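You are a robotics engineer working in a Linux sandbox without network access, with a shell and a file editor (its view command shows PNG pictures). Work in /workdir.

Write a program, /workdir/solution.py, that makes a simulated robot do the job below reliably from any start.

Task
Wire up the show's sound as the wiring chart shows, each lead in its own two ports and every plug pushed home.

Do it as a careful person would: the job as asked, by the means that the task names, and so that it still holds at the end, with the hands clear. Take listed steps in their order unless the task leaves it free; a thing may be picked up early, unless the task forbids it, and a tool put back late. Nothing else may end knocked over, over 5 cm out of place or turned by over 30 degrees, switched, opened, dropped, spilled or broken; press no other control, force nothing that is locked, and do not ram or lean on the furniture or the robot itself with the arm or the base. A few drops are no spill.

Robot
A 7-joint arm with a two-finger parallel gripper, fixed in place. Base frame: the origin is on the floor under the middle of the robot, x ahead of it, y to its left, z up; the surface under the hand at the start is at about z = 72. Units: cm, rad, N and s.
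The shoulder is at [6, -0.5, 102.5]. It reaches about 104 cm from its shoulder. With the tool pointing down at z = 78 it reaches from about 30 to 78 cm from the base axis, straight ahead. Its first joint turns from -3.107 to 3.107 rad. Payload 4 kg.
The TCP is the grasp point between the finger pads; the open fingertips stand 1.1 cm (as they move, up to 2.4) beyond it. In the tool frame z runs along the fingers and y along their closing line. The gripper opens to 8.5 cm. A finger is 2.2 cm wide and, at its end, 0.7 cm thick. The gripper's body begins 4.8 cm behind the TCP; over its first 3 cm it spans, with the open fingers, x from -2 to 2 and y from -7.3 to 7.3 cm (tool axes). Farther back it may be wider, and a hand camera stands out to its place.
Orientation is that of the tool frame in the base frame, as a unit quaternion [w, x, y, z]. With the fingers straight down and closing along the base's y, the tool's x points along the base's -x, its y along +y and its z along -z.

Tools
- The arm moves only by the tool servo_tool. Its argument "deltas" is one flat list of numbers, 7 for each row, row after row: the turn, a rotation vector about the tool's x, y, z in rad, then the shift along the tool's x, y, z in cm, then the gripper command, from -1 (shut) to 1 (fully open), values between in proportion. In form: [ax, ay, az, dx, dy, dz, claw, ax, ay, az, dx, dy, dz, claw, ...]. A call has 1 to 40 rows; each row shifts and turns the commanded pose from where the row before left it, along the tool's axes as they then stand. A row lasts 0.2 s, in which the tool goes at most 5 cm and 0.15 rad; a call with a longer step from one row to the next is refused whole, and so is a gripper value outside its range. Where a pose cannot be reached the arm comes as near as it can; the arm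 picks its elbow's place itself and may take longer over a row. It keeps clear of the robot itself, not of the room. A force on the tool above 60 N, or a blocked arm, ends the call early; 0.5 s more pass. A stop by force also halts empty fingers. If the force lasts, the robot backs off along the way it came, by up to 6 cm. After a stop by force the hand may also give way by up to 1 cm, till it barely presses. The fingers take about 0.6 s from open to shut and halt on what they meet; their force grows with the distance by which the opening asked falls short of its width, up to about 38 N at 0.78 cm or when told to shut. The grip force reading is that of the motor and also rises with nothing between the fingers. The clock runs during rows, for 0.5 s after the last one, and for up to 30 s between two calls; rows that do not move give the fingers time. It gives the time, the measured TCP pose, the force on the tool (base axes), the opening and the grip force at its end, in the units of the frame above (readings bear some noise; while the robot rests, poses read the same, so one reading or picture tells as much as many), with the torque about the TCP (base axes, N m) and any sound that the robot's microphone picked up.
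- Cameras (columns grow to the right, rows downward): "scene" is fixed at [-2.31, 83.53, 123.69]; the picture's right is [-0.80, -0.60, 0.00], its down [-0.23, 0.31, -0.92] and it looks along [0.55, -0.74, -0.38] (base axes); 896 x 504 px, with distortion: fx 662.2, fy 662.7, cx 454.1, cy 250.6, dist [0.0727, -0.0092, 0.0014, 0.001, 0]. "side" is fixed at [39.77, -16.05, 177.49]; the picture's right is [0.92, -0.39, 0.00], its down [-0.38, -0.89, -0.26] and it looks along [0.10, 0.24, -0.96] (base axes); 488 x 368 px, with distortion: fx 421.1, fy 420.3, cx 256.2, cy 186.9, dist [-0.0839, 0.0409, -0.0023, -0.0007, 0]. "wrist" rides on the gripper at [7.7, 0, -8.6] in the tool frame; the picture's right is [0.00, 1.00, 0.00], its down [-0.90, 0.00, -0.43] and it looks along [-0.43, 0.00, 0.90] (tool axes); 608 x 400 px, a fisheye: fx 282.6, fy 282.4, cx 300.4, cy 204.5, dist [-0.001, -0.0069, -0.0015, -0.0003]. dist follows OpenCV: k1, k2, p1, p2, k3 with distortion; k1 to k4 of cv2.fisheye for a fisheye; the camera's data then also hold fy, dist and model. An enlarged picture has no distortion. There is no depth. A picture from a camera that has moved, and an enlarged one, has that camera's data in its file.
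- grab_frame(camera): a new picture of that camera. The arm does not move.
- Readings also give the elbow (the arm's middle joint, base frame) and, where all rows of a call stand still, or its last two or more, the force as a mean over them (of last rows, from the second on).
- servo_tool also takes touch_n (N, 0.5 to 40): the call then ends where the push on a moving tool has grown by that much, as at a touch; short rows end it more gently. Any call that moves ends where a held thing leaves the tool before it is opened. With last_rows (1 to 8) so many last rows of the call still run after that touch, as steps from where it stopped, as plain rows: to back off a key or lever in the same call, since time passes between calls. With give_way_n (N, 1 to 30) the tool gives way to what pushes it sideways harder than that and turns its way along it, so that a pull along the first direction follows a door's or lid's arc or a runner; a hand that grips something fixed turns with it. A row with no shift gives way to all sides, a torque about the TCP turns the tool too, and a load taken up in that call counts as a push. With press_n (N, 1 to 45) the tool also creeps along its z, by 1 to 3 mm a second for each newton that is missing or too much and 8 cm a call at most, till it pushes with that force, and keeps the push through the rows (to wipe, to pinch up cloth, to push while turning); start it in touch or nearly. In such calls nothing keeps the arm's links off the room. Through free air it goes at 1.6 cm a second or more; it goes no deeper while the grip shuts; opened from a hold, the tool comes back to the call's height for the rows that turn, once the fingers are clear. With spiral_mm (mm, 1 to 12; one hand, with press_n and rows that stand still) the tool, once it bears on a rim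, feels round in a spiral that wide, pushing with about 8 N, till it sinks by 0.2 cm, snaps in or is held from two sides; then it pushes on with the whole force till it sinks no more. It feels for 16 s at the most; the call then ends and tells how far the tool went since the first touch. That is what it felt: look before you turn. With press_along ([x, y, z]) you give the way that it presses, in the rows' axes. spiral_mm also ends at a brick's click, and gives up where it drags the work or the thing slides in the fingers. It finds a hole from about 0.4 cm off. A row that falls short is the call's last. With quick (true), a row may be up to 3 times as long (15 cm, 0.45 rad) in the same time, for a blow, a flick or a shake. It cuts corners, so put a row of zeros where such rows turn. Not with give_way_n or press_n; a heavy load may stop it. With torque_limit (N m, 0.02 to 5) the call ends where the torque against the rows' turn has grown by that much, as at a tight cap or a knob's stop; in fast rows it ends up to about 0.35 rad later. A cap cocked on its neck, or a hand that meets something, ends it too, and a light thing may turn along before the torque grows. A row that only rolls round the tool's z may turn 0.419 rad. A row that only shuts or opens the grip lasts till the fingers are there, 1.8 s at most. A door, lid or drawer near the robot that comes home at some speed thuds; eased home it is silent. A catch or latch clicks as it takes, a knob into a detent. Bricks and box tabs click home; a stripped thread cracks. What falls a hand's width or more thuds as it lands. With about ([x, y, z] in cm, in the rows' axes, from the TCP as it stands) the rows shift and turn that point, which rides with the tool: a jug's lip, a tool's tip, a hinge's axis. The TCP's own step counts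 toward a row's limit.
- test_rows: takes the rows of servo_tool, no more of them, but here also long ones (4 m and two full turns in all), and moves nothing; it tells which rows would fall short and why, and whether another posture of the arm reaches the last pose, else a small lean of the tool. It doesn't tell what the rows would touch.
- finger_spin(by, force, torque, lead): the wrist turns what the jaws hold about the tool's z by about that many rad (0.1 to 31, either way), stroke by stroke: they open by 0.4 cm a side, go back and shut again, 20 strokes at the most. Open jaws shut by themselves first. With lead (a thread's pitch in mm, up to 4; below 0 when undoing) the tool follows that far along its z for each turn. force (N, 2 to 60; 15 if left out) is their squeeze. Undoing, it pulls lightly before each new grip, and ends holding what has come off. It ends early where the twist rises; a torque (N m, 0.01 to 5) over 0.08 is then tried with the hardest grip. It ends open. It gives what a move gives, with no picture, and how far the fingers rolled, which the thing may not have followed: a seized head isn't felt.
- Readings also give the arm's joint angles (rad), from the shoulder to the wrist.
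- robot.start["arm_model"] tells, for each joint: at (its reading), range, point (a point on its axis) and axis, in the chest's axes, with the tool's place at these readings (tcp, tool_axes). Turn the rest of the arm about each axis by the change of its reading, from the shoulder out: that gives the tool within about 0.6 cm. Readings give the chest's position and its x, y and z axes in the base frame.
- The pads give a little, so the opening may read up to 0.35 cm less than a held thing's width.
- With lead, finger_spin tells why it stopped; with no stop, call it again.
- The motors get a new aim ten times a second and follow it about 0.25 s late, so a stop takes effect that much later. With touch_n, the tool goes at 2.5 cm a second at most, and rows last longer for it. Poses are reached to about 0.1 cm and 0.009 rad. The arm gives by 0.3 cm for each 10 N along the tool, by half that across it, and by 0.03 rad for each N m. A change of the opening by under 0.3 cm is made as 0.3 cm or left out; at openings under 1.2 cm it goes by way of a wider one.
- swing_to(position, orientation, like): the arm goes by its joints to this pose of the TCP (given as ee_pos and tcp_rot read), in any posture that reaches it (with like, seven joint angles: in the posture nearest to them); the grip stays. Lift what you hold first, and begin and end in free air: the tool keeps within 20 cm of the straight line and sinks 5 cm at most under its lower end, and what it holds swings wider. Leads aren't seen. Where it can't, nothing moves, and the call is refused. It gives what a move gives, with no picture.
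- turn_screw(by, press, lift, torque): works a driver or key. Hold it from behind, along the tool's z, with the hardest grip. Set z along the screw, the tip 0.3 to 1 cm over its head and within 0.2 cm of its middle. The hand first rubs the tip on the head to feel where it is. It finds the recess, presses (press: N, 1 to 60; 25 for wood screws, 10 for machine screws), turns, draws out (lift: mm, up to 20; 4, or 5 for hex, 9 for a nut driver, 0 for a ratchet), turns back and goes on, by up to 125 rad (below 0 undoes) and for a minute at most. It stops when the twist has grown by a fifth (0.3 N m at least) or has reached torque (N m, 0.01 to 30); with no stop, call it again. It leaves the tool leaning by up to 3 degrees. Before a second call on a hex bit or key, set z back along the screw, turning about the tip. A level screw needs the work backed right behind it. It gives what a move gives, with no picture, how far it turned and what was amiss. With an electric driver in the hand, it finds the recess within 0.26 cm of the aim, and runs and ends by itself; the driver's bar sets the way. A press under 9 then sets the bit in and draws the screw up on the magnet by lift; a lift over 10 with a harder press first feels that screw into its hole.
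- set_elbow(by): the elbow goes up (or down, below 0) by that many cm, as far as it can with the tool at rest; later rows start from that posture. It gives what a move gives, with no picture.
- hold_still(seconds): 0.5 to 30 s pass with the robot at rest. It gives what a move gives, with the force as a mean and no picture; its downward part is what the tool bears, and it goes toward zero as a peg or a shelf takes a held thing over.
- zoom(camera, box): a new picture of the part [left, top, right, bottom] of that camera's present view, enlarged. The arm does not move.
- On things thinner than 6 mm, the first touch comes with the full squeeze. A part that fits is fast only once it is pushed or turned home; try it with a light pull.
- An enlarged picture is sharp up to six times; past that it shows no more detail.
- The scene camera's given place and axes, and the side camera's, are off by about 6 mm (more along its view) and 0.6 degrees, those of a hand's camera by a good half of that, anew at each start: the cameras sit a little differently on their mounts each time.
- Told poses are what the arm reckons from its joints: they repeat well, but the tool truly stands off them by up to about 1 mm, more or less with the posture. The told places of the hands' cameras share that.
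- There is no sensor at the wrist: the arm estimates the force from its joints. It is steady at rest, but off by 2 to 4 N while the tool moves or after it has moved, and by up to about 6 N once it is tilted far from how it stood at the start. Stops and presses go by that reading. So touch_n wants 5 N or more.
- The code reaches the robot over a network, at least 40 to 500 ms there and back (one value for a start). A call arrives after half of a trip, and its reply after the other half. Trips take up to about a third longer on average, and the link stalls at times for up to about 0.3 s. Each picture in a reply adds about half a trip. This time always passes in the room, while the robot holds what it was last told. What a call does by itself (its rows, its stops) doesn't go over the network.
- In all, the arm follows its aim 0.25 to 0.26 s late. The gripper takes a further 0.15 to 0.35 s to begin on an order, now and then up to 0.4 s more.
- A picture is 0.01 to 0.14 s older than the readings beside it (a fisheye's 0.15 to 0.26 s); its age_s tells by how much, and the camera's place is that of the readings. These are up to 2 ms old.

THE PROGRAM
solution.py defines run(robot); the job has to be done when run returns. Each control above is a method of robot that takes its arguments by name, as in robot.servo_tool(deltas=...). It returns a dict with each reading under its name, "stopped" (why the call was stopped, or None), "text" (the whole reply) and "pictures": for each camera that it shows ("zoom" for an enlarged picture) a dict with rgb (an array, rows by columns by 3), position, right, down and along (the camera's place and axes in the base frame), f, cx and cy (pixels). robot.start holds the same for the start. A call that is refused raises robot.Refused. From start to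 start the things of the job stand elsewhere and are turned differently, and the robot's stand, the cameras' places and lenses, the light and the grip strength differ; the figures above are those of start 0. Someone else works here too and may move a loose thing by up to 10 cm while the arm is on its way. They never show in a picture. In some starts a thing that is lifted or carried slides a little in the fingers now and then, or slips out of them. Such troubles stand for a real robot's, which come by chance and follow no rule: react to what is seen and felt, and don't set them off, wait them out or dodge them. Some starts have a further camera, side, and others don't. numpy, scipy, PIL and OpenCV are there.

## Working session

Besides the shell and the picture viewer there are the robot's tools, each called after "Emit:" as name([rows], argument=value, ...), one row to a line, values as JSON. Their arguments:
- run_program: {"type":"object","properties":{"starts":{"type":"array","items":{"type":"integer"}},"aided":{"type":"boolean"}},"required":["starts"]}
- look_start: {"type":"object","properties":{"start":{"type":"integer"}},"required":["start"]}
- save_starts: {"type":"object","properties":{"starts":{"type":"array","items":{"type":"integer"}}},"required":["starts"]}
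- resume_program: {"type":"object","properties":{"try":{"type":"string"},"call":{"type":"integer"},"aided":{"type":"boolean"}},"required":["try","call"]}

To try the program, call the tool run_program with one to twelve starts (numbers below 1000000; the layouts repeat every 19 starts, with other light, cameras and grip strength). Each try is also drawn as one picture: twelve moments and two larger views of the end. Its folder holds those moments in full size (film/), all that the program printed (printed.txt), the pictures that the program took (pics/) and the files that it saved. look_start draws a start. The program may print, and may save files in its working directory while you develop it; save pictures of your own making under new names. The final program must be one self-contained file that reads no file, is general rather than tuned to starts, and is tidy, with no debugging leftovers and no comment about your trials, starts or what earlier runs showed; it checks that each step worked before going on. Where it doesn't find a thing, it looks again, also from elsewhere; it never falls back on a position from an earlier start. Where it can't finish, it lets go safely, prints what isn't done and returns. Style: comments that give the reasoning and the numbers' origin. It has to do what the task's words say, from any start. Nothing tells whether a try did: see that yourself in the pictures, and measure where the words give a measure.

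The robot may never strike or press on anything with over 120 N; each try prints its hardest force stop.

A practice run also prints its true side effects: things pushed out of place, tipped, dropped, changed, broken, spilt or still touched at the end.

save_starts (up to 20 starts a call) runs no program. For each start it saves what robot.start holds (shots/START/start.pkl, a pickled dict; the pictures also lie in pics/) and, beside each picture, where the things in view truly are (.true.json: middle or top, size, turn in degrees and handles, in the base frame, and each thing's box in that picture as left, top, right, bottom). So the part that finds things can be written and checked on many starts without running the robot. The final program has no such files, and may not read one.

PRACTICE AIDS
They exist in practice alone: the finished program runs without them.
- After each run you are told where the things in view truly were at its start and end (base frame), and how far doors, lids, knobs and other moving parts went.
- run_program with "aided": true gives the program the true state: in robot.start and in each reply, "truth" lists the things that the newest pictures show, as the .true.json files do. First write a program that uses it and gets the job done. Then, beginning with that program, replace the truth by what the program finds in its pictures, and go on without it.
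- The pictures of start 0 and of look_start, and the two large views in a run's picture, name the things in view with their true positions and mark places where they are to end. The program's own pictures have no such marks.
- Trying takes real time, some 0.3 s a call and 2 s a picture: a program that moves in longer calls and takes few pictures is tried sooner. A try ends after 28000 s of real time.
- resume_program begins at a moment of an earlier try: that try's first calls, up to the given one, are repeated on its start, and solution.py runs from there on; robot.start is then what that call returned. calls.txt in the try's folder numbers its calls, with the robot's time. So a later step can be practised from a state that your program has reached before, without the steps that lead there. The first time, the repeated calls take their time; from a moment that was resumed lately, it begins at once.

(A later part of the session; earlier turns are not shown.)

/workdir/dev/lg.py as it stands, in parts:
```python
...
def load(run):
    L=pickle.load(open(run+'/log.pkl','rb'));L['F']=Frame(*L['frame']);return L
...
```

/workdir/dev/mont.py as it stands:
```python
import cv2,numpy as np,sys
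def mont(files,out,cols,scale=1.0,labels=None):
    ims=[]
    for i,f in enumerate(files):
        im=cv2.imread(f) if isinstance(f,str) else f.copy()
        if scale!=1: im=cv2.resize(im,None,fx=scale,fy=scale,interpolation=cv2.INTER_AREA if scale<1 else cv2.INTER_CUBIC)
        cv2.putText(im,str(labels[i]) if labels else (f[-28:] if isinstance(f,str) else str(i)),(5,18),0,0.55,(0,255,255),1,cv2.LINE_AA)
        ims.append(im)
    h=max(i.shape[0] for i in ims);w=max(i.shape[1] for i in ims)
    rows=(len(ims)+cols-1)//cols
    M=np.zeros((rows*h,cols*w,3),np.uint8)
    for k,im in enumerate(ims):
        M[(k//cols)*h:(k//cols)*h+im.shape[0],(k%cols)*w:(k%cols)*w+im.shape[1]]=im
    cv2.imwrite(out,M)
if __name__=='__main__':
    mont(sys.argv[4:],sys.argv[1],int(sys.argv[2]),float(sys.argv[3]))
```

```bash
cd /workdir; awk '/^  #138 /,/^  #160 /' runs/018_start10/debug.txt | cut -c1-170; echo ......; awk '/^  #377 /,/^  #422 /' runs/018_start10/debug.txt | cut -c1-230
```

```text
  #138 servo t=186/244 [ -1.62 -25.29   3.86] [  0.   7. -26.] F[-1.  0. -2.] o=2.41 q=[-1.5  0.8 -0.6  2.  -2.  -1.   1.8]  
  #139 servo t=188/245 [ -3.   -22.27  10.09] [  0.   7. -26.] F[ 1. -1. -0.] o=2.41 q=[-1.5  0.7 -0.6  1.9 -2.2 -1.1  1.9]  
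  #141 servo t=190/247 [-11.4  -25.24  16.05] [-0. 10. -0.] F[ 1. -0. -2.] o=2.41 q=[-2.3  0.3 -1.1  2.3 -2.6 -0.6  2.5]  
  #142 zoom
GAP RECORDER B 0.0 0.7827155
  #144 servo t=193/250 [-17.89 -31.06  27.22] [ 0.  0. -0.] F[ 1. -1. -1.] o=2.41 q=[-3.1  0.5 -1.9  2.  -2.7 -1.3  2.6]  
  #146 servo t=194/251 [-17.9  -31.06  27.22] [ 0.  0. -0.] F[ 2. -1. -2.] o=2.41 q=[-3.1  0.5 -1.9  2.  -2.7 -1.3  2.6]  
TROUBLE it found no way there; nothing moved
  #148 servo t=197/253 [-24.37 -38.97  29.44] [ 0. 10. 15.] F[-0. -1. -2.] o=2.41 q=[-3.1  1.3 -2.6  2.1 -2.4 -1.9  2.1]  
  #150 servo t=198/254 [-24.37 -38.97  29.45] [ 0. 10. 15.] F[ 0. -1. -2.] o=2.41 q=[-3.1  1.3 -2.6  2.1 -2.4 -1.9  2.1]  
TROUBLE it found no way there; nothing moved
  #152 servo t=200/257 [-17.87 -31.03  27.17] [0. 0. 0.] F[ 1.  0. -1.] o=2.41 q=[-2.6  1.  -2.2  2.  -2.4 -1.8  1.9]  
  #154 servo t=202/258 [-17.87 -31.04  27.17] [0. 0. 0.] F[ 1.  0. -1.] o=2.41 q=[-2.6  1.  -2.2  2.  -2.4 -1.8  1.9]  
TROUBLE it found no way there; nothing moved
  #156 servo t=204/260 [-24.46 -38.94  29.42] [ 0. 10. 15.] F[ 0. -1. -2.] o=2.41 q=[-3.1  1.3 -2.6  2.1 -2.5 -1.9  2.1]  
  #158 servo t=205/261 [-24.45 -38.93  29.43] [ 0. 10. 15.] F[ 1. -0. -3.] o=2.41 q=[-3.1  1.3 -2.6  2.1 -2.5 -1.9  2.1]  
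  #159 swing t=219/269 [-24.44 -38.98  29.47] [ 0. 10. 15.] F[ 1. -1. -2.] o=2.41 q=[-2.5 -0.2  0.1  2.1 -0.3  1.3  1. ]  
  #160 servo t=220/270 [-24.44 -38.97  29.47] [-0. 10. 15.] F[ 1. -1. -2.] o=2.41 q=[-2.5 -0.2  0.1  2.1 -0.3  1.3  1. ]  
......
  #377 swing t=550/729 [-24.48 -38.94  29.42] [ 0. 10. 15.] F[-0.  1. -3.] o=2.04 q=[-2.4 -0.2  0.1  2.1 -0.3  1.3  1. ]  
  #378 servo t=551/730 [-24.42 -39.02  29.53] [ 0. 10. 15.] F[-0.  1. -2.] o=2.04 q=[-2.4 -0.2  0.1  2.1 -0.3  1.3  1. ]  
  #379 zoom
SCAN r(-11.6 9.8 -73 0.79) b(-20.8 4.7 -92 1.00) b(-15.4 4.1 -91 0.99) w(-20.4 -6.9 70 1.00) w(-24.0 -6.3 78 1.00)
  #381 servo t=556/734 [-15.56  13.44  15.09] [-43.  10.   0.] F[-0. -1. -2.] o=2.04 q=[-3.  -1.  -1.7  1.5 -0.9  1.4 -1.1]  
  #382 zoom
GRASP red MIXER IN 2 [-11.65   9.75] [-11.74  10.04   0.45] [-73.83  17.    -3.  ] 2.2 cost 0.61
  #383 test: would fall short: row 3, 4, 5 (row 3: joint 1 at its end (1 is at the shoulder); short by 1.7 cm and 0.105 rad; another posture of the arm reaches the last pose)
  #384 test: would fall short: row 3, 4, 5 (row 3: joint 1 at its end (1 is at the shoulder); short by 1.4 cm and 0.122 rad; another posture of the arm reaches the last pose)
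  #385 test: would fall short: row 4, 5, 6 (row 4: joint 1 at its end (1 is at the shoulder); short by 2.3 cm and 0.105 rad; another posture of the arm reaches the last pose)
  #386 test: would fall short: row 4, 5, 6 (row 4: joint 1 at its end (1 is at the shoulder); short by 1.1 cm and 0.105 rad; another posture of the arm reaches the last pose)
  #387 servo t=558/737 [-15.53  13.36  26.06] [-43.  10.   0.] F[ 1. -1. -1.] o=2.04 q=[-3.  -0.9 -1.6  1.3 -0.8  1.6 -1.1]  
  #388 swing t=565/741 [-14.99  10.15  28.  ] [-74.   0.   0.] F[ 0. -1. -2.] o=2.07 q=[-0.6  0.4  0.   1.4 -0.   1.3 -2.2]  
  #390 servo t=568/742 [-11.44  10.11   7.47] [-74.  17.  -3.] F[-0. -1. -2.] o=2.04 q=[-0.5  0.9  0.1  1.3  0.1  1.2 -2.3]  
  #391 servo t=569/746 [-11.7   10.06   2.03] [-74.  17.  -3.] F[ 0. -0. -1.] o=2.07 q=[-0.5  0.9  0.1  1.4  0.1  1.1 -2.3]  
  #392 servo t=571/751 [-11.51  10.11   1.05] [-74.  17.  -3.] F[ 2. -1.  9.] o=2.07 q=[-0.5  1.   0.1  1.4  0.1  1.  -2.3]  
  #393 servo t=572/755 [-12.09  12.15   7.14] [-74.  17.  -3.] F[ 0. -1. -1.] o=2.04 q=[-0.5  0.9  0.1  1.3  0.1  1.2 -2.3]  
TROUBLE a finger came down on something
  #395 servo t=576/757 [-20.02  26.87  25.53] [-0.  9. -0.] F[ 0. -1. -1.] o=2.04 q=[-0.4  0.7 -0.2  1.   0.3  1.4 -1.4]  
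  #396 servo t=577/758 [-19.98  26.88  26.1 ] [ 0. 10.  0.] F[-0. -0. -2.] o=2.04 q=[-0.4  0.7 -0.2  1.   0.3  1.4 -1.4]  
  #397 zoom
  #399 servo t=581/760 [-19.87  -2.03  26.05] [ 0. 10.  0.] F[ 1. -0. -1.] o=2.04 q=[-0.8  0.1 -0.2  1.9  0.2  1.  -1.1]  
  #400 zoom
  #402 servo t=584/763 [-17.71 -31.02  27.1 ] [ 0. -0.  0.] F[-0. -0. -1.] o=2.04 q=[-1.2 -0.1  0.5  2.   0.   1.2  0. ]  
  #403 servo t=585/764 [-17.9  -31.04  27.24] [-0.  0. -0.] F[-0.  0. -2.] o=2.04 q=[-1.2 -0.1  0.4  2.1  0.1  1.2  0. ]  
  #404 zoom
SCAN r(-11.6 9.9 -72 0.76) b(-15.4 4.2 -93 0.98) b(-20.8 4.8 -92 0.95) w(-20.5 -7.1 70 1.00) w(-24.1 -6.4 77 1.00)
costs red 2.58 ('barrel', np.float64(1.85))
  #406 servo t=591/770 [-9.86  4.63 15.  ] [108.  10.  -0.] F[-0. -2. -1.] o=2.04 q=[-1.   0.5 -0.1  1.7 -0.1  0.8  1.3]  
  #407 zoom
SHIFT barrel red [-11.65   9.85] -72.0 at [-11.41   9.25   0.51] [-60.62  -7.    16.  ] behind -0.7 cost 3.06 by [ 2. -4.] 0.0
  #409 servo t=597/774 [-13.07   8.17   7.45] [-61.  -7.  16.] F[-0. -1. -1.] o=1.55 q=[-0.3  0.6  0.5  2.1 -0.9  0.4 -1. ]  
  #410 servo t=599/778 [-11.74   8.96   2.06] [-61.  -7.  16.] F[-0. -1. -2.] o=1.55 q=[-0.5  0.7  0.3  2.1 -1.1  0.2 -0.8]  
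  #411 servo t=600/784 [-11.16   9.25   0.79] [-61.  -7.  16.] F[ 0. -1.  6.] o=1.59 q=[-0.6  0.7  0.2  2.  -1.1  0.2 -0.8]  
  #412 servo t=601/787 [-11.12   9.32   0.7 ] [-61.  -7.  16.] F[ 1. -1.  7.] o=1.63 q=[-0.6  0.7  0.2  2.  -1.1  0.2 -0.8]  
  #413 servo t=602/792 [-10.85   9.47   1.47] [-61.  -7.  17.] F[ 0. -1.  9.] o=0.22 q=[-0.6  0.7  0.2  2.  -1.2  0.1 -0.8]  stops so far: 1, the hardest at 60 N | stopped in row 1: the force on the tool passed its limit at 60 N (
  #414 servo t=604/798 [-10.84   9.49   1.66] [-61.  -7.  17.] F[-0. -1. -0.] o=1.96 q=[-0.6  0.7  0.2  2.  -1.1  0.2 -0.8]  stops so far: 1, the hardest at 60 N
  #415 servo t=606/800 [-12.34   7.68   7.77] [-61.  -7.  17.] F[ 1.  1. -3.] o=1.96 q=[-0.4  0.6  0.5  2.1 -0.9  0.3 -1. ]  stops so far: 1, the hardest at 60 N
TROUBLE the fingers are 0.22 cm apart, not 1.20
  #417 servo t=609/802 [-26.25  36.3   25.27] [-0. 20. 15.] F[ 0.  1. -2.] o=1.96 q=[ 0.3  0.8  0.8  1.1 -0.3  1.1 -1.3]  stops so far: 1, the hardest at 60 N
  #418 servo t=611/803 [-26.3   36.22  25.67] [-0. 20. 15.] F[ 1.  1. -3.] o=1.96 q=[ 0.3  0.8  0.8  1.1 -0.3  1.1 -1.3]  stops so far: 1, the hardest at 60 N
  #420 servo t=612/804 [-26.3   36.22  25.68] [-0. 20. 15.] F[ 1.  1. -3.] o=1.96 q=[ 0.3  0.8  0.8  1.1 -0.3  1.1 -1.3]  stops so far: 1, the hardest at 60 N
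  #421 swing t=614/805 [-26.28  36.22  25.78] [-0. 20. 15.] F[ 1.  0. -2.] o=1.96 q=[ 0.2  0.7  0.6  1.1 -0.1  1.  -1.4]  stops so far: 1, the hardest at 60 N
  #422 servo t=615/805 [-26.32  36.23  25.73] [ 0. 20. 15.] F[ 1. -0. -3.] o=1.96 q=[ 0.2  0.7  0.6  1.1 -0.1  1.  -1.4]  stops so far: 1, the hardest at 60 N
```

```bash
cd /workdir; cat dev/src/e_plan.py; cat dev/debug.py
```

```text
# ------------------------------------------------------------------------ planning grasps

PAD = 1.1           # half the width of a finger
FINGER = 0.75       # its thickness at the tip
PUSH, HARD_PUSH = 32, 45        # N; the task says that a plug takes 45 at the most
SAG = rad(10)       # PUSH at the fingertips, 20 cm from the wrist, at 0.03 rad for each N m


def hand_outline(opening):
    """Points on the hand's outside, from the fingertips, in tool axes.

    The measures were taken from side views of the gripper.
    """
    w = opening / 2
    back = np.r_[0, 0.5, 1.2:11.5:0.7]
    side = np.interp(back, (0, 0.5, 3.3, 4, 8.7, 10, 11.5),
                     (w + FINGER, w + 1.35, w + 1.5, w + 3.05, 6.3, 6.4, 4.5))
    depth = np.interp(back, (3.3, 4), (PAD, 1.4))
    parts = [np.column_stack([i * depth, j * side, -back]) for i in (-1, 1) for j in (-1, 1)]
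    parts.append(grid((-1.95, 1.95), (-w - 2, w + 2), -np.arange(3.9, 11.5, 0.9)))     # inner links
    parts += [flat(3.75 * np.exp(1j * rad(np.arange(0, 360, 30))), z) for z in (-11.4, -13, -15, -19, -26)]
    parts.append(grid((-5.5, -3.3), (-1.5, 1.5), (-10.2, -12, -13.7)))                 # box at the back
    parts += [grid([x], (-1.3, 1.3), [z]) for x, z in ((6.5, -11.5), (7.7, -11), (8.9, -10.4), (10, -12.8))]
    parts.append(grid((4, 7.8), (-4.5, 0, 4.5), (-15.4, -18.4)))                       # wrist module
    return np.concatenate(parts)


def placed(poses, points):
    """Points given in tool axes from the fingertips, for each pose: poses by points by 3."""
    return poses[..., None, :3] + points @ np.swapaxes(tool_axes(poses), -1, -2)


class Desk:
    """The ports, the plugs that are in them, and all that the hand has to keep clear of."""

    def __init__(self, ports):
        self.ports = ports
        self.plugged = {}       # port's name: how far its plug stands out, None till it is seen

    def obstacles(self):
        """Boxes as (low corner, high corner); sizes as measured in enlarged pictures."""
        y = {name: port[1] for name, port in self.ports.items()}
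        left, speaker = y["HOST OUT"], y["SPEAKER IN"]
        boxes = [
            ((0, speaker - 4.6, -9), (10, left + 3.1, 8.4)),                        # all the fronts
            ((1.5, y["RECORDER B"] - 3.5, 0), (10, y["MIXER IN 1"] + 2.5, 10)),     # knobs and keys
            ((3.9, y["STOVE OUT"] - 3.1, 0), (7, left + 3.1, 12.5)),                # aerials
            ((0, speaker - 4.6, 0), (9, speaker + 4.6, 14.4)),
            ((11, speaker, 0), (50, left, 34)),                                     # the chart
            ((-30, left + 16, -9), (30, 200, 200)),                                 # a stand by the table
            ((-40, -200, 0), (50, speaker - 19, 15)),                               # ornaments
        ]
        boxes += [(self.ports[name] - (BARREL + SLEEVE, 0.7, 0.7), self.ports[name] + (0, 0.7, 0.7))
                  for name in self.plugged]
        return np.array(boxes, np.float32)

    def clearance(self, poses, opening):
        """The least distance from the hand to an obstacle; below 0 they overlap."""
        points = placed(poses, hand_outline(opening)).astype(np.float32)
        first, last = points.reshape(-1, 3).min(0), points.reshape(-1, 3).max(0)
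        least = np.full(poses.shape[:-1], 5.0)
        for low, high in self.obstacles():
            if (first < high + 5).all() and (last > low - 5).all():
                out = np.maximum(low - points, points - high)
                distance = np.linalg.norm(np.maximum(out, 0), axis=-1) + np.minimum(out.max(-1), 0)
                least = np.minimum(least, distance.min(-1))
        return least


class Hold:
    """Where a plug sits in the hand: the middle of its barrel's front, from the fingertips
    in tool axes, and the hand's tilt at which the plug is level.  The pads see to the rest."""

    def __init__(self, front, tilt):
        self.front, self.tilt = np.array([front[0], 0, front[2]]), tilt

    def at(self, ahead):
        return self.front + np.multiply.outer(ahead, [np.cos(self.tilt), 0, np.sin(self.tilt)])

    def pose(self, front, roll):
        """The hand's pose that has the barrel's front there, pointing into the boxes."""
        pose = np.array([0, 0, 0, 0, self.tilt, roll])
        return shifted(pose, front - tool_axes(pose) @ self.front)


class Grasp:
    """A pose for the fingers to come down in, and their opening on the way.

    kind is "plug" (to plug it in), or "barrel" or "cord" (to shift it by that part, to the
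    pose goal); behind is how far along the lead it is from the barrel's middle.
    """

    def __init__(self, kind, plug, pose, opening, cost, behind):
        self.kind, self.plug, self.pose = kind, plug, pose
        self.opening, self.cost, self.behind = opening, cost, behind
        self.goal = None

    def above(self, height):
        """On the way in: straight above, but for the hand's roll."""
        yaw, _, roll = self.pose[3:]
        return shifted(self.pose, height * (np.array([0, 0, 1]) - np.tan(roll) * heading(yaw + np.pi / 2)))

    def hold(self):
        return Hold((self.plug.at(BARREL / 2) - self.pose[:3]) @ tool_axes(self.pose), self.pose[4])


def across(points, yaws, tilts, rolls, floor, opening):
    """Poses that straddle a round thing, at points on its axis, with the lowest corner of
    the fingers at the height floor; and how long a line the pads then touch on it."""
    lowest = PAD * np.abs(np.sin(tilts)) * np.cos(rolls) + (opening / 2 + FINGER) * np.abs(np.sin(rolls))
    past = (points[:, 2] - floor - lowest) / np.cos(rolls)
    tips = points + (past * np.sin(rolls))[:, None] * heading(yaws + np.pi / 2)
    tips[:, 2] = floor + lowest
    touch = PAD + np.clip(past / np.maximum(np.abs(np.tan(tilts)), 0.1), -PAD, PAD)
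    return np.column_stack([tips, yaws, tilts, rolls]), touch


def dragged(chain, moves):
    """Where the last two points of a chain end if its first link is dragged by each move.

    All are x + iy.  The other links trail, each after the one before.
    """
    lengths = np.abs(np.diff(chain))
    chain = np.tile(chain, (len(moves), 1))
    for _ in range(15):
        chain[:, :2] += moves[:, None] / 15
        for i in range(2, chain.shape[1]):
            chain[:, i] = chain[:, i - 1] + lengths[i - 1] * np.exp(1j * np.angle(chain[:, i] - chain[:, i - 1]))
    return chain[:, -2], chain[:, -1]


def least_cost(grasps):
    return min(filter(None, grasps), key=lambda grasp: grasp.cost, default=None)


class Planner:
    """Chooses grasps.  Costs are in arbitrary units: 0 is ideal, 2 is doubtful."""

    def __init__(self, arm, desk):
        self.arm, self.desk = arm, desk
        self.failed = []        # grasps that did not work

    def crushing(self, top, heights, poses, opening, width):
        """A cost for leads under the fingers, on their way down and in to that width.

        It is the mean depth to which the fingers would press into them, 1.5 for 0.1 mm.
        """
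        sweep = np.linspace(width / 2, opening / 2 + FINGER + 0.1, 9)
        along = np.linspace(-PAD - 0.1, PAD + 0.1, 9)
        knuckle = opening / 2 + np.array([1.05, 1.35])
        points = placed(poses, np.concatenate([grid(along, np.r_[-sweep, sweep], [0]),
                                               grid(along[2:-2], np.r_[-knuckle, knuckle], [-0.5])]))
        return 150 * np.maximum(top.read(heights, points) - np.maximum(points[..., 2], 0.05), 0).mean(1)

    def cheapest(self, kind, plug, poses, opening, cost, behind, margin=0.2):
        """A dozen or more of the cheapest poses that the arm reaches and that clear the boxes."""
        poses = self.arm.unwound(poses)
        strain = self.arm.strain(poses)
        cost = cost + strain ** 2
        for grasp in self.failed:
            if grasp.kind == kind:
                cost = cost + np.maximum(1.5 - np.linalg.norm(poses[:, :2] - grasp.pose[:2], axis=1) / 2, 0)
        order = np.array([i for i in np.argsort(cost) if strain[i] < 1 and cost[i] < 15], int)
        grasps = []
        for part in np.array_split(order, len(order) // 300 + 1):
            if len(grasps) >= 12 or not len(part):
                break
            clear = self.desk.clearance(poses[part], opening)
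            grasps += [Grasp(kind, plug, poses[i], opening, cost[i] + max(0, margin + 0.5 - c), behind[i])
                       for i, c in zip(part, clear) if c > margin]
        return grasps

    def port_roll(self, hold, port):
        """The roll about the plug's axis that is easiest on the arm at this port, or None."""
        rolls = rad(np.arange(-45, 46, 5))
        poses = np.array([[hold.pose(port - (back, 0, 0), roll) for back in (0, 4.5)] for roll in rolls])
        strain = self.arm.strain(poses.reshape(-1, 6)).reshape(-1, 2).max(1)
        # Under the push the hand swings towards the boxes.
        sagged = Hold(hold.front, hold.tilt - SAG)
        clear = self.desk.clearance(np.array([sagged.pose(port, roll) for roll in rolls]), 2.2)
        cost = 3 * strain ** 2 + np.abs(rolls) + 100 * ((strain > 1) | (clear < 0))
        return rolls[cost.argmin()] if cost.min() < 100 else None

    def for_plugging(self, top, plug, port):
        """The best grasp across the barrel from which the plug can go into the port, or None.

        The camera is on the pin's side, where it sees the pin.  The fingers point some 17
        degrees ahead, which lifts the camera over the boxes and keeps the links off their
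        fronts, and take the barrel's rear two thirds.
        """
        heights, r = top.heights(plug), plug.size[0]
        behind, turn, tilt, roll = grid((0.5, 0.75, 0.3), rad([0, -7, 7]), rad([13, 17, 20]),
                                        rad(np.arange(-12, 13, 3))).T
        grasps = []
        for gap in (0.5, 0.3):
            opening = 2 * (r + gap)
            poses, touch = across(plug.at(-behind), plug.yaw + turn, tilt, roll, 0.03, opening)
            # On too short a line of touch the plug pitches or is squeezed out.
            cost = (self.crushing(top, heights, poses, opening, 2 * r) + 3 * np.abs(turn) + 2 * np.abs(roll)
                    + 3 * np.abs(tilt - rad(17)) + np.abs(behind - 0.5) + 2 * (0.5 - gap)
                    + 2 * np.maximum(1.7 - touch, 0) + 20 * (touch < 1.2))
            grasps += self.cheapest("plug", plug, poses, opening, cost, behind)
        grasps.sort(key=lambda grasp: grasp.cost)
        return next((grasp for grasp in grasps[:60] if self.port_roll(grasp.hold(), port) is not None), None)

    def barrel_pinch(self, top, plug):
        """The best way to pinch a barrel that only has to be shifted, or None.

        The hand may lean away from a box, or to keep one finger above a cord.  Beyond 24
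        degrees that finger would hardly get behind the barrel.
        """
        opening = 2 * plug.size[0] + 0.4
        side, roll, tilt, turn, behind = grid((0, np.pi), rad(np.arange(-24, 25, 4)), rad([0, 7, -7]),
                                              rad([0, -10, 10]), (0, 0.7, -0.7)).T
        poses, _ = across(plug.at(-behind), plug.yaw + side + turn, tilt, roll, -0.05, opening)
        cost = (0.4 + self.crushing(top, top.heights(plug), poses, opening, opening - 0.4) + 8 * roll ** 2
                + 3 * np.abs(tilt) + 3 * np.abs(turn) + 0.5 * np.abs(behind))
        return least_cost(self.cheapest("barrel", plug, poses, opening, cost, behind, margin=0.05))

    def cord_press(self, top, plug, cord, stretch):
        """The best way to set the shut fingertips on a stretch of the cord, or None.

        The cord clings to them more than to the table, so it can be slid even from the foot
        of a box, where no finger fits behind it.  The nearer the plug, the better it follows.
        """
        stretch = range(stretch[0], min(stretch[1], len(cord) - 2))
        if not stretch:
            return None
        i, turn, aside, tilt = grid(stretch, rad(np.arange(0, 360, 22.5)), (0, -1, 1), rad([0, 5, -5])).T
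        i = i.astype(int)
        yaws = np.angle((cord[i - 2] - cord[i + 2]) @ [1, 1j, 0])
        aside *= 0.3 + 0.3 * np.abs(np.sin(turn))       # the cord stays 0.45 inside the tips' edge
        tips = cord[i] + aside[:, None] * heading(yaws + np.pi / 2) + (0, 0, 0.05)
        poses = np.column_stack([tips, yaws + turn, tilt, np.zeros(len(i))])
        others = top.heights()
        top.draw(others, cord, 0.9, 0)
        under = top.read(others, placed(poses, grid(np.linspace(-1.2, 1.2, 7), np.linspace(-1.1, 1.1, 7), [0])))
        own = top.read(top.layers[plug.colour], cord[i[:, None] + np.arange(-2, 3)]).mean(1)
        behind = BARREL / 2 + SLEEVE + 0.5 * i
        cost = (0.4 + 20 * under.mean(1) + 4 * (1 - own) + 0.08 * behind + 0.4 * np.abs(aside) + 5 * np.abs(tilt)
                + np.maximum(2 - STRIP - poses[:, 0], 0))
        return least_cost(self.cheapest("cord", plug, poses, 0.0, cost, behind, margin=0.05))

    def for_shifting(self, top, plug, anchor):
        """The best way to get a plug into the open, or None.

        anchor is the port that holds the lead's other end, or None.  Only the plug's own
        half of the cord counts: the other may arch up to that port.
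        """
        cord = top.trace(plug)
        grasps = [self.cord_press(top, plug, cord, stretch) for stretch in ((3, 9), (9, 25), (25, 50))]
        grasps = list(filter(None, grasps + [plug.score and self.barrel_pinch(top, plug)]))
        for grasp in grasps:
            self.set_goal(top, cord, grasp, anchor)
        return least_cost(grasps)

    def set_goal(self, top, cord, grasp, anchor):
        """Find the pose to which the hand should take a lead so that its plug lies free."""
        plug = grasp.plug
        turns = rad(np.arange(-90, 91, 15)) if grasp.kind == "barrel" else [0]
        dx, dy, turn = grid(np.arange(-15, 16, 1.0), np.arange(-15, 16, 1.0), turns).T
        moves = dx + 1j * dy
        poses = grasp.pose + np.column_stack([dx, dy, turn]) @ np.eye(6)[[0, 1, 3]]
        # The cord is stiff.  It springs back from a short move or a sharp turn, and a long
        # move drags the rest of it about.
        cost = 0.1 * np.abs(moves) + 0.8 * np.abs(turn) + 50 * (np.abs(moves) < 3.5)
        pointing, middles = np.exp(1j * (plug.yaw + turn)), plug.middle @ [1, 1j, 0] + moves
        held = int(2 * max(grasp.behind - BARREL / 2 - SLEEVE, 0))
        if grasp.behind > 7:
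            # From here on the plug trails.  Links of 4 cm stand for the cord's stiffness;
            # it can't be pushed.
            chain = np.r_[cord[np.linspace(held, 0, held // 8 + 2).astype(int)], plug.at([BARREL / 2])] @ [1, 1j, 0]
            rears, fronts = dragged(chain, moves)
            pointing = np.exp(1j * np.angle(fronts - rears))
            middles = fronts - BARREL / 2 * pointing
            cost += 0.5 * np.maximum((moves * np.exp(-1j * np.angle(chain[1] - chain[0]))).real, 0)

        heights = top.heights(plug)
        top.draw(heights, cord[:held + 16], 0.9, 0)
        room = cv2.distanceTransform((heights == 0).astype(np.uint8), cv2.DIST_L2, 3) * top.CELL
        # A later grasp needs 2.3 cm beside the barrel, and a little more for a miss.
        for along, wanted in ((-1.4, 3.0), (0.5, 3.0), (3.0, 1.2)):
            cost += np.maximum(wanted - top.read(room, flat(middles + along * pointing)), 0)
        if grasp.kind == "cord":        # what lies in the way is swept along
            for start, end in ((plug.middle, middles), (grasp.pose[:3], poses[:, :2] @ [1, 1j])):
                way = np.linspace(start @ [1, 1j, 0], end, 16)[3:]
                cost += 0.8 * (top.read(room, flat(way)) < 0.6).any(0)
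        later = np.column_stack([flat(middles), np.angle(pointing), np.outer(np.ones(len(moves)), (rad(17), 0))])
        cost += 2 * self.arm.strain(later) ** 2 + 2 * self.arm.strain(poses) ** 2
        # The open hand needs 7.5 cm before the boxes.  A plug that isn't seen may hang well
        # below the table's edge.
        from_edge = 6 if plug.score else 14
        cost += 1.5 * np.maximum(middles.real + 7.5, 0) + np.maximum(from_edge - STRIP - middles.real, 0)
        cost += 5 * np.maximum(3 - STRIP - poses[:, 0], 0)
        cost += 50 * (np.abs(self.arm.unwound(poses)[:, 3] - poses[:, 3]) > 1)
        if anchor is not None:
            cost += np.maximum(np.linalg.norm(poses[:, :3] - anchor, axis=1) + grasp.behind - CORD_LENGTH, 0)
        best = np.argsort(cost)[:300]
        cost[best] += 50 * (self.desk.clearance(poses[best], 2.2) < 0.5)
        i = best[cost[best].argmin()]
        grasp.goal, grasp.cost = poses[i], grasp.cost + min(0.4 * cost[i], 10)

# ---- development harness (not part of the final program)
import pickle as _pk, time as _tm, traceback as _tb
_OUT = open('debug.txt', 'w')
def say(*a):
    print(*[x.round(2) if isinstance(x, np.ndarray) else round(float(x), 2) if isinstance(x, float) else x for x in a], file=_OUT, flush=True)
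class _Spy:
    def __init__(s, robot):
        s._r = robot; s.log = []; s.Refused = robot.Refused; s.start = robot.start; s.t0 = _tm.time(); s.clock = 0
    def __getattr__(s, name):
        f = getattr(s._r, name)
        def g(**k):
            r = f(**k); n = len(s.log) + 1
            s.log.append((name, k, r))
            if 'ee_pos' in r:
                s.clock = r['clock']
                extra = [l for l in r['text'].split('\n') if not l.startswith(('clock','ee_pos','tcp_rot','wrist_force','mean force','moment','opening','grip_force','joint','elbow','chest'))]
                a = globals().get('_ARM'); p = ''
                if a is not None:
                    a.reply = r; m = a.measured(); p = '%s %s F%s' % (m[:3].round(2), np.degrees(wrap(m[3:])).round(0), a.force().round(0))
                say('  #%d %s t=%.0f/%.0f %s o=%.2f q=%s %s %s' % (n, name[:5], r['clock'], _tm.time() - s.t0, p, r['opening'], np.round(r['joint angles'], 1), {x: y for x, y in k.items() if x in ('press_n','spiral_mm','touch_n')} or '', ' | '.join(extra)[:330]))
            elif name == 'test_rows':
                if 'every row' not in r['text']: say('  #%d test: %s' % (n, r['text'][:200].replace('\n', ' | ')))
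            else: say('  #%d %s' % (n, name))
            return r
        return g
_init = Arm.__init__
def _spy_init(self, robot):
    _init(self, robot); globals()['_ARM'] = self
Arm.__init__ = _spy_init
_NOTES = []
def note(kind, **k):
    _NOTES.append((kind, len(_SPY.log), {a: (dict(vars(b)) if hasattr(b, '__dict__') else b) for a, b in k.items()}))
_run = run
def run(robot):
    np.set_printoptions(suppress=True, linewidth=200)
    global _SPY
    _SPY = spy = _Spy(robot)
    try: _run(spy)
    except Exception: say(_tb.format_exc()); print(_tb.format_exc()[-300:])
    a = globals().get('_ARM')
    _pk.dump(dict(start=robot.start, log=spy.log, notes=_NOTES, frame=a and (*a.frame.origin[:2], a.frame.yaw), mount=a and a.mount), open('log.pkl', 'wb'))
```

```bash
cd /workdir; cat dev/strip.py; cat dev/src/d_leads.py; python3 - <<'E'
import pickle
d=pickle.load(open('runs/018_start10/log.pkl','rb'))
print(d['start']['arm_model']['range'], d['frame'])
print([(i,k,n) for i,(k,n,_) in enumerate(d['notes']) if k=='top' and 300<n<790])
E
```

```text
from off1 import *
# strip.py RUN scale cols n1 n2 ...  : wide scans at or before these calls ('c' suffix: close look, 'm': masks)
L=load(sys.argv[1]);ims=[]
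for a in sys.argv[4:]:
    t=top_at(L,int(a.rstrip('cm')),'c' not in a);im=draw_top(t,'m' in a)
    ims.append(im if 'c' not in a else cv2.resize(im,None,fx=2,fy=2))
mont(ims,'dev/m1.png',int(sys.argv[3]),float(sys.argv[2]),sys.argv[4:])

# -------------------------------------------------------------------- finding the leads

# A plug's score is 1 if all of it shows.  Under 0.5 it is partly covered, or it is no plug
# but a bundle of cords.
SURE, FAINT = 0.5, 0.28


class Plug:
    """A plug on the table: the middle of its barrel and the heading of its pin."""

    def __init__(self, colour, size, middle, yaw, score):
        self.colour, self.size, self.middle, self.yaw, self.score = colour, size, middle, yaw, score

    def at(self, ahead):
        return self.middle + np.multiply.outer(ahead, heading(self.yaw))


def table_layers(rgb, seen):
    """The colour layers of a picture of the table, with layers for white and black."""
    table = np.median(rgb[seen], axis=0)
    layers = colour_layers(rgb, table)
    # White and black are told against the table near by, which has glare and shadows.
    grey = rgb.mean(2)
    coarse = cv2.resize(grey, None, fx=0.25, fy=0.25, interpolation=cv2.INTER_AREA)
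    ground = cv2.resize(ndimage.percentile_filter(coarse, 60, size=15), grey.shape[::-1]) + 1.0
    neutral = rgb / table * table.mean()
    room = np.maximum(np.minimum(1.75 * ground, 245) - ground, 20)      # glare leaves less
    layers["white"] = np.clip((neutral.min(2) - ground) / room * 3 - 1, 0, 1) * (sum(layers.values()) < 0.3)
    layers["black"] = np.clip((0.7 - neutral.max(2) / ground) / 0.2, 0, 1)
    return layers


class TopView:
    """The table as seen from straight above, and what lies on it.

    It is pieced together from tiles: a view, and the two corners of the part that it shows.
    loose gives the size and number of each colour's loose plugs, plugged the ports in use.
    """

    CELL = 0.07
    LEVEL = 0.6     # the height of the plugs' axes: there the picture is true to place

    def __init__(self, tiles, loose, plugged):
        corners = np.array([corner for _, *pair in tiles for corner in pair])
        self.low, high = corners.min(0), corners.max(0)
        x, y = np.meshgrid(*[np.arange(a, b, self.CELL) for a, b in zip(self.low, high)], indexing="ij")
        self.points = np.dstack([x, y, np.full_like(x, self.LEVEL)])
        self.layers = {colour: np.zeros(x.shape, np.float32) for colour in (*COLOURS, "black")}
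        slant = np.full(x.shape, np.inf)
        for view, (_, right), (_, left) in tiles:
            part = np.s_[:, slice(*np.searchsorted(y[0], (right, left)))]
            rgb, seen = view.sample(self.points[part])
            # Plugs that are in their ports hang in front of the table in the picture.
            hidden = np.zeros(x.shape, np.uint8)
            for port in plugged:
                outline = view.project(port + grid((0, -BARREL - SLEEVE), (-0.9, 0.9), (-0.7, 0.7)))
                outline = self.cells(view.on_plane(outline, 2, self.LEVEL))[:, ::-1]
                cv2.fillConvexPoly(hidden, cv2.convexHull(outline.astype(np.int32)), 1)
            offset = np.where(seen & (hidden[part] == 0), np.abs(y[part] - (left + right) / 2), np.inf)
            better = offset < slant[part]
            slant[part][better] = offset[better]
            for colour, layer in table_layers(cv2.GaussianBlur(rgb, (0, 0), 0.7), seen).items():
                self.layers[colour][part][better] = layer[better]
        self.seen = np.isfinite(slant)
        self.dark = self.layers.pop("black")
        self.filled = np.minimum(sum(self.layers.values()), 1)
        self.plugs = [plug for colour, (size, count) in loose.items()
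                      for plug in self.find_plugs(colour, size)[:count]]

    def cells(self, points):
        return (points[..., :2] - self.low) / self.CELL

    def read(self, layer, points):
        return ndimage.map_coordinates(layer, np.moveaxis(self.cells(points), -1, 0), order=1, output=float)

    def find_plugs(self, colour, size):
        """Plugs of one colour, the clearest first: a barrel, the black sleeve, then the cord."""
        own = self.layers[colour]
        # Another lead may lie over a plug, so its colour doesn't count against one.
        other = self.filled - own - (self.layers["white"] if colour != "white" else 0)
        other = np.maximum(other, 0)
        barrel = 2 * np.maximum(cv2.morphologyEx(own, cv2.MORPH_CLOSE, np.ones((4, 4))), 0.6 * other) - 1
        sleeve = 2 * np.maximum(self.dark, 0.35 * other) - 1
        # Only a barrel, not a cord, fills most of a square of 1 cm.
        square = (round(1 / self.CELL),) * 2
        likely = (cv2.blur(barrel, square) > 0.25) & (cv2.blur(own, square) > 0.25)
        starts = self.points[::3, ::3][likely[::3, ::3]]

        def score(places, r=size[0]):
            def mean(layer, ahead, aside):
                spots = (places[:, :2] @ [1, 1j])[:, None] + np.exp(1j * places[:, 2:]) * (grid(ahead, aside) @ [1, 1j])
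                return self.read(layer, flat(spots)).mean(1)

            along, aside = np.linspace(-1.25, 1.25, 7), (0.13 - r, -0.25, 0, 0.25, r - 0.13)
            body = (mean(barrel, along, aside) + np.minimum(3 * mean(own, along, aside) - 1, 0)
                    - 0.4 * mean(own, along[1:-1], (-r - 0.12, r + 0.12))
                    - 0.3 * mean(own, (-1.6, 1.6), (-0.42, 0.42)))
            tail = 0.75 * mean(sleeve, (-1.75, -1.95, -2.15), (-0.14, 0, 0.14)) + 0.25 * mean(barrel, (-2.7, -2.95), [0])
            return body * (0.6 + 0.4 * tail)

        plugs = []
        places = np.array([(x, y, yaw) for x, y, _ in starts for yaw in rad(np.arange(0, 360, 12))]).reshape(-1, 3)
        scores = score(places)
        while len(scores) and scores.max() > FAINT / 2:
            best = places[scores.argmax()]
            for reach in (0.16, 0.08, 0.04):
                near = best + grid(*[(-1, -0.5, 0, 0.5, 1)] * 3) * [reach, reach, reach * 0.8]
                fits = score(near)
                best = near[fits > fits.max() - 0.003].mean(0)
            plug = Plug(colour, size, np.r_[best[:2], size[0]], best[2], fits.max())
            if plug.score > FAINT and -STRIP < plug.middle[0] < -0.55:
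                plugs.append(plug)
            gap = np.linalg.norm(places[:, None, :2] - plug.at(np.linspace(-1.2, 1.2, 7))[:, :2], axis=2)
            scores[gap.min(1) < 2 * size[0] - 0.3] = 0
        return sorted(plugs, key=lambda plug: -plug.score)

    def follow(self, colour, start, yaws):
        """A cord from a point on, as far as it can be followed: a point every 0.5 cm.

        It leaves in one of those headings.  The 150 best paths so far are carried along.
        """
        own = self.layers[colour]
        # Going on under another lead costs little, over the bare table much.
        gain = cv2.GaussianBlur(1.5 * own + 0.45 * (self.filled - own), (0, 0), 0.15 / self.CELL) - 0.5
        paths, totals = np.full((len(yaws), 1), start @ [1, 1j, 0]), np.zeros(len(yaws))
        turns = rad(np.arange(-24, 25, 4))      # a cord bends no tighter than 1.2 cm
        best = (0, paths[0])
        for _ in range(int(2 * CORD_LENGTH)):
            yaws = (yaws[:, None] + turns).ravel()
            ends = np.repeat(paths[:, -1], len(turns)) + 0.5 * np.exp(1j * yaws)
            gains = np.where(self.read(self.seen, flat(ends)) > 0.5, self.read(gain, flat(ends)), -0.5)
            totals = (totals[:, None] - 2 * turns ** 2).ravel() + gains
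            keep = np.argsort(-totals)[:150]
            paths = np.column_stack([paths[keep // len(turns)], ends[keep]])
            yaws, totals = yaws[keep], totals[keep]
            if totals[0] > best[0]:
                best = (totals[0], paths[0])
            elif totals[0] < best[0] - 1.5:
                break
        return flat(best[1], CORD_R)

    def trace(self, plug):
        """The cord from a plug's sleeve on."""
        return self.follow(plug.colour, plug.at(-BARREL / 2 - SLEEVE), np.array([plug.yaw + np.pi]))

    def cord_ends(self, colour, size):
        """Stand-ins for a plug that isn't seen, at the places where its cord is lost to view."""
        labels, count = ndimage.label(self.layers[colour] > 0.5)
        if count == 0:
            return []
        piece = self.points[labels == 1 + np.bincount(labels.ravel())[1:].argmax()]
        cord = piece[[len(piece) // 4]]
        ends = []
        for _ in range(2):      # out to one end, and from there to the other
            cord = self.follow(colour, cord[-1], rad(np.arange(0, 360, 30)))
            if len(cord) > 8:
                along = unit(cord[-2] - cord[-5])
                ends.append(Plug(colour, size, cord[-2] + (BARREL / 2 + SLEEVE) * along,
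                                 np.arctan2(along[1], along[0]), 0))
        return ends

    def draw(self, layer, points, width, value):
        """Set layer to value along a line through the points."""
        cells = np.round(16 * self.cells(points)[:, ::-1]).astype(np.int32)
        cv2.polylines(layer, [cells], False, value, max(1, round(width / self.CELL)), shift=4)

    def heights(self, target=None):
        """How high the leads lie at each cell, without the target plug."""
        own = self.layers[target.colour].copy() if target else 0
        rest = self.filled - own
        if target:
            self.draw(own, target.at(np.array([-1.6, 1.2])), 2 * target.size[0] + 0.6, 0)
            pin = target.at(np.array([1.4, 1.4 + target.size[2]]))
            self.draw(own, pin, 1.1, 0)
            if target.colour != "white":    # a bare pin glints like the white lead
                glint = self.layers["white"].copy()
                self.draw(glint, pin, 1.1, 0)
                rest = rest - self.layers["white"] + glint
        heights = ((own + rest > 0.5) * 2 * CORD_R).astype(np.float32)
        for plug in self.plugs:
            if plug is not target and plug.score > SURE:
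                r, pin_r, pin = plug.size
                self.draw(heights, plug.at(np.array([-2.2, 1.4 + pin - pin_r])), max(2 * pin_r, 0.5), r + 0.35)
                self.draw(heights, plug.at(np.array([-1.1, 1.1])), 2 * r, 2 * r)
        return heights

[[-3.05433, 3.05433], [-2.19911, 2.19911], [-3.05433, 3.05433], [0.03491, 2.53073], [-3.05433, 3.05433], [-2.04204, 2.04204], [-3.05433, 3.05433]] (np.float64(34.61276533116393), np.float64(-43.43423088343315), np.float64(-1.5712995220311918))
[(26, 'top', 311), (27, 'top', 314), (31, 'top', 348), (32, 'top', 352), (33, 'top', 379), (34, 'top', 382), (35, 'top', 404), (36, 'top', 407), (37, 'top', 438), (38, 'top', 455), (39, 'top', 478), (40, 'top', 482), (42, 'top', 511), (43, 'top', 514), (45, 'top', 540), (46, 'top', 543), (49, 'top', 567), (50, 'top', 571), (51, 'top', 595), (52, 'top', 598), (55, 'top', 624), (56, 'top', 627), (60, 'top', 663), (61, 'top', 666), (64, 'top', 690), (65, 'top', 693), (66, 'top', 717), (67, 'top', 743), (68, 'top', 746), (69, 'top', 774), (70, 'top', 778)]
```

```bash
cd /workdir/dev; cat off1.py; cat > closes.py <<'E'
from off1 import *
# closes.py RUN cols n... : raw zoom pictures of these calls
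L=load(sys.argv[1]); ims=[]
for a in sys.argv[3:]:
    im=L['log'][int(a)-1][2]['pictures']['zoom']['rgb']; ims.append(cv2.resize(im,(int(400*im.shape[1]/im.shape[0]),400)))
mont(ims,'dev/m1.png',int(sys.argv[2]),1.0,sys.argv[3:])
E
cd ..; python3 dev/closes.py runs/018_start10 3 314 352 382 407 482 490 514 523 693 || true
```

```text
from lg import *
import sol,glob
class R:
    Refused=Exception
    def __init__(s,L):s.start=L['start']
def arm_of(L):
    a=Arm(R(L));a.use_frame(L['F']);a.mount=L['mount'];return a
def ports_of(L):
    for k,n,d in L['notes']:
        if k=='ports':return d['ports']
    return {k:np.array([0,v,4.]) for k,v in PORT_PATTERN.items()}
SIZES={c:MINI if c in('red','blue','yellow') else JACK for c in COLOURS}
W={"red": ("HOST OUT", "MIXER IN 2"), "blue": ("GUEST OUT", "MIXER IN 3"), "yellow": ("STOVE OUT", "MIXER IN 1"),
          "white": ("MIXER A", "RECORDER A"), "green": ("MIXER B", "RECORDER B"), "orange": ("MIXER MON", "SPEAKER IN")}
def loose_of(pl):return {c:(SIZES[c],sum(n not in pl for n in W[c])) for c in W if any(n not in pl for n in W[c])}
def tops(L):
    "list of (call number, tiles, plugged)"
    return [(n,[(View(p,L['F'],L['mount']),lo,hi) for _,p,lo,hi in k['tiles']],k['plugged']) for kd,n,k in L['notes'] if kd=='top']
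def build(L,t):
    ports=ports_of(L);top=TopView(t[1],loose_of(t[2]),[ports[n] for n in t[2]])
    rgb=np.zeros(top.points.shape,np.float32);best=np.full(top.seen.shape,np.inf);y=top.points[...,1]
    for v,lo,hi in t[1]:
        c,s=v.sample(top.points);o=np.where(s,abs(y-(lo[1]+hi[1])/2),np.inf);rgb[o<best]=c[o<best];best=np.minimum(best,o)
    top.rgb=rgb;return top
def top_at(L,n,wide=None):
    ts=[t for t in tops(L) if t[0]<=n and (wide is None or (len(t[1])>1)==wide)]
    return build(L,ts[-1])
```

```bash
cd /workdir/dev; cat lg.py | head -60; python3 closes.py 18s10 3 314 352 382 407 482 490 514 523 693; ls -la m1.png
```

```text
import sys,time,pickle;sys.path.insert(0,'/workdir/dev')
from sol import *
from mont import mont
np.set_printoptions(suppress=True,linewidth=200)
def load(run):
    L=pickle.load(open(run+'/log.pkl','rb'));L['F']=Frame(*L['frame']);return L
def view(L,n):
    "picture of call number n (1-based)"
    return View(L['log'][n-1][2]['pictures']['zoom'],L['F'],L['mount'])
def after(L,kind):
    return [(view(L,n+1),k) for kd,n,k in L['notes'] if kd==kind]
def bgr(a):return np.ascontiguousarray(np.clip(a,0,255).astype(np.uint8)[...,::-1])
BGR={'red':(0,0,255),'orange':(0,140,255),'yellow':(0,255,255),'green':(0,200,0),'blue':(255,80,0),'white':(255,255,255)}
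def draw_top(t,masks=False):
    im=bgr(t.rgb) if hasattr(t,'rgb') else np.zeros(t.points.shape)
    if masks:
        im=np.full_like(im,90).astype(float)
        for c,l in t.layers.items():im+=l[...,None]*(np.array(BGR[c])-90)
        im*=1-t.dark[...,None];im[~t.seen]=(60,0,60);im=np.clip(im,0,255).astype(np.uint8)
    im=np.ascontiguousarray(im[::-1,::-1]);H,W=im.shape[:2]
    t.px=px=lambda p:(int(round(W-1-t.cells(p)[1])),int(round(H-1-t.cells(p)[0])))
    for p in t.plugs:
        l=np.cross([0,0,1],heading(p.yaw))*p.size[0]
        cv2.polylines(im,[np.array([px(p.at(a)+b*l) for a,b in((1.4,1),(1.4,-1),(-1.4,-1),(-1.4,1))])],True,(255,0,255),1)
        cv2.line(im,px(p.at(1.4)),px(p.at(1.4+p.size[2])),(255,0,255));cv2.putText(im,'%s%.2f'%(p.colour[0],p.score),px(p.middle+[.9,1.5,0]),0,.4,(255,255,0))
    return im
-rw-r--r-- 1 agent agent 2048213 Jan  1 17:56 m1.pngTraceback (most recent call last):
  File "/workdir/dev/closes.py", line 3, in <module>
    L=load(sys.argv[1]); ims=[]
  File "/workdir/dev/lg.py", line 6, in load
    L=pickle.load(open(run+'/log.pkl','rb'));L['F']=Frame(*L['frame']);return L
                  ~~~~^^^^^^^^^^^^^^^^^^^^^
FileNotFoundError: [Errno 2] No such file or directory: '18s10/log.pkl'
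```

```bash
cd /workdir; python3 dev/closes.py runs/018_start10 3 314 352 382 407 482 490 514 523 693; ls -la dev/m1.png
```

```text
-rw-r--r-- 1 agent agent 2048213 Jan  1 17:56 dev/m1.png
```

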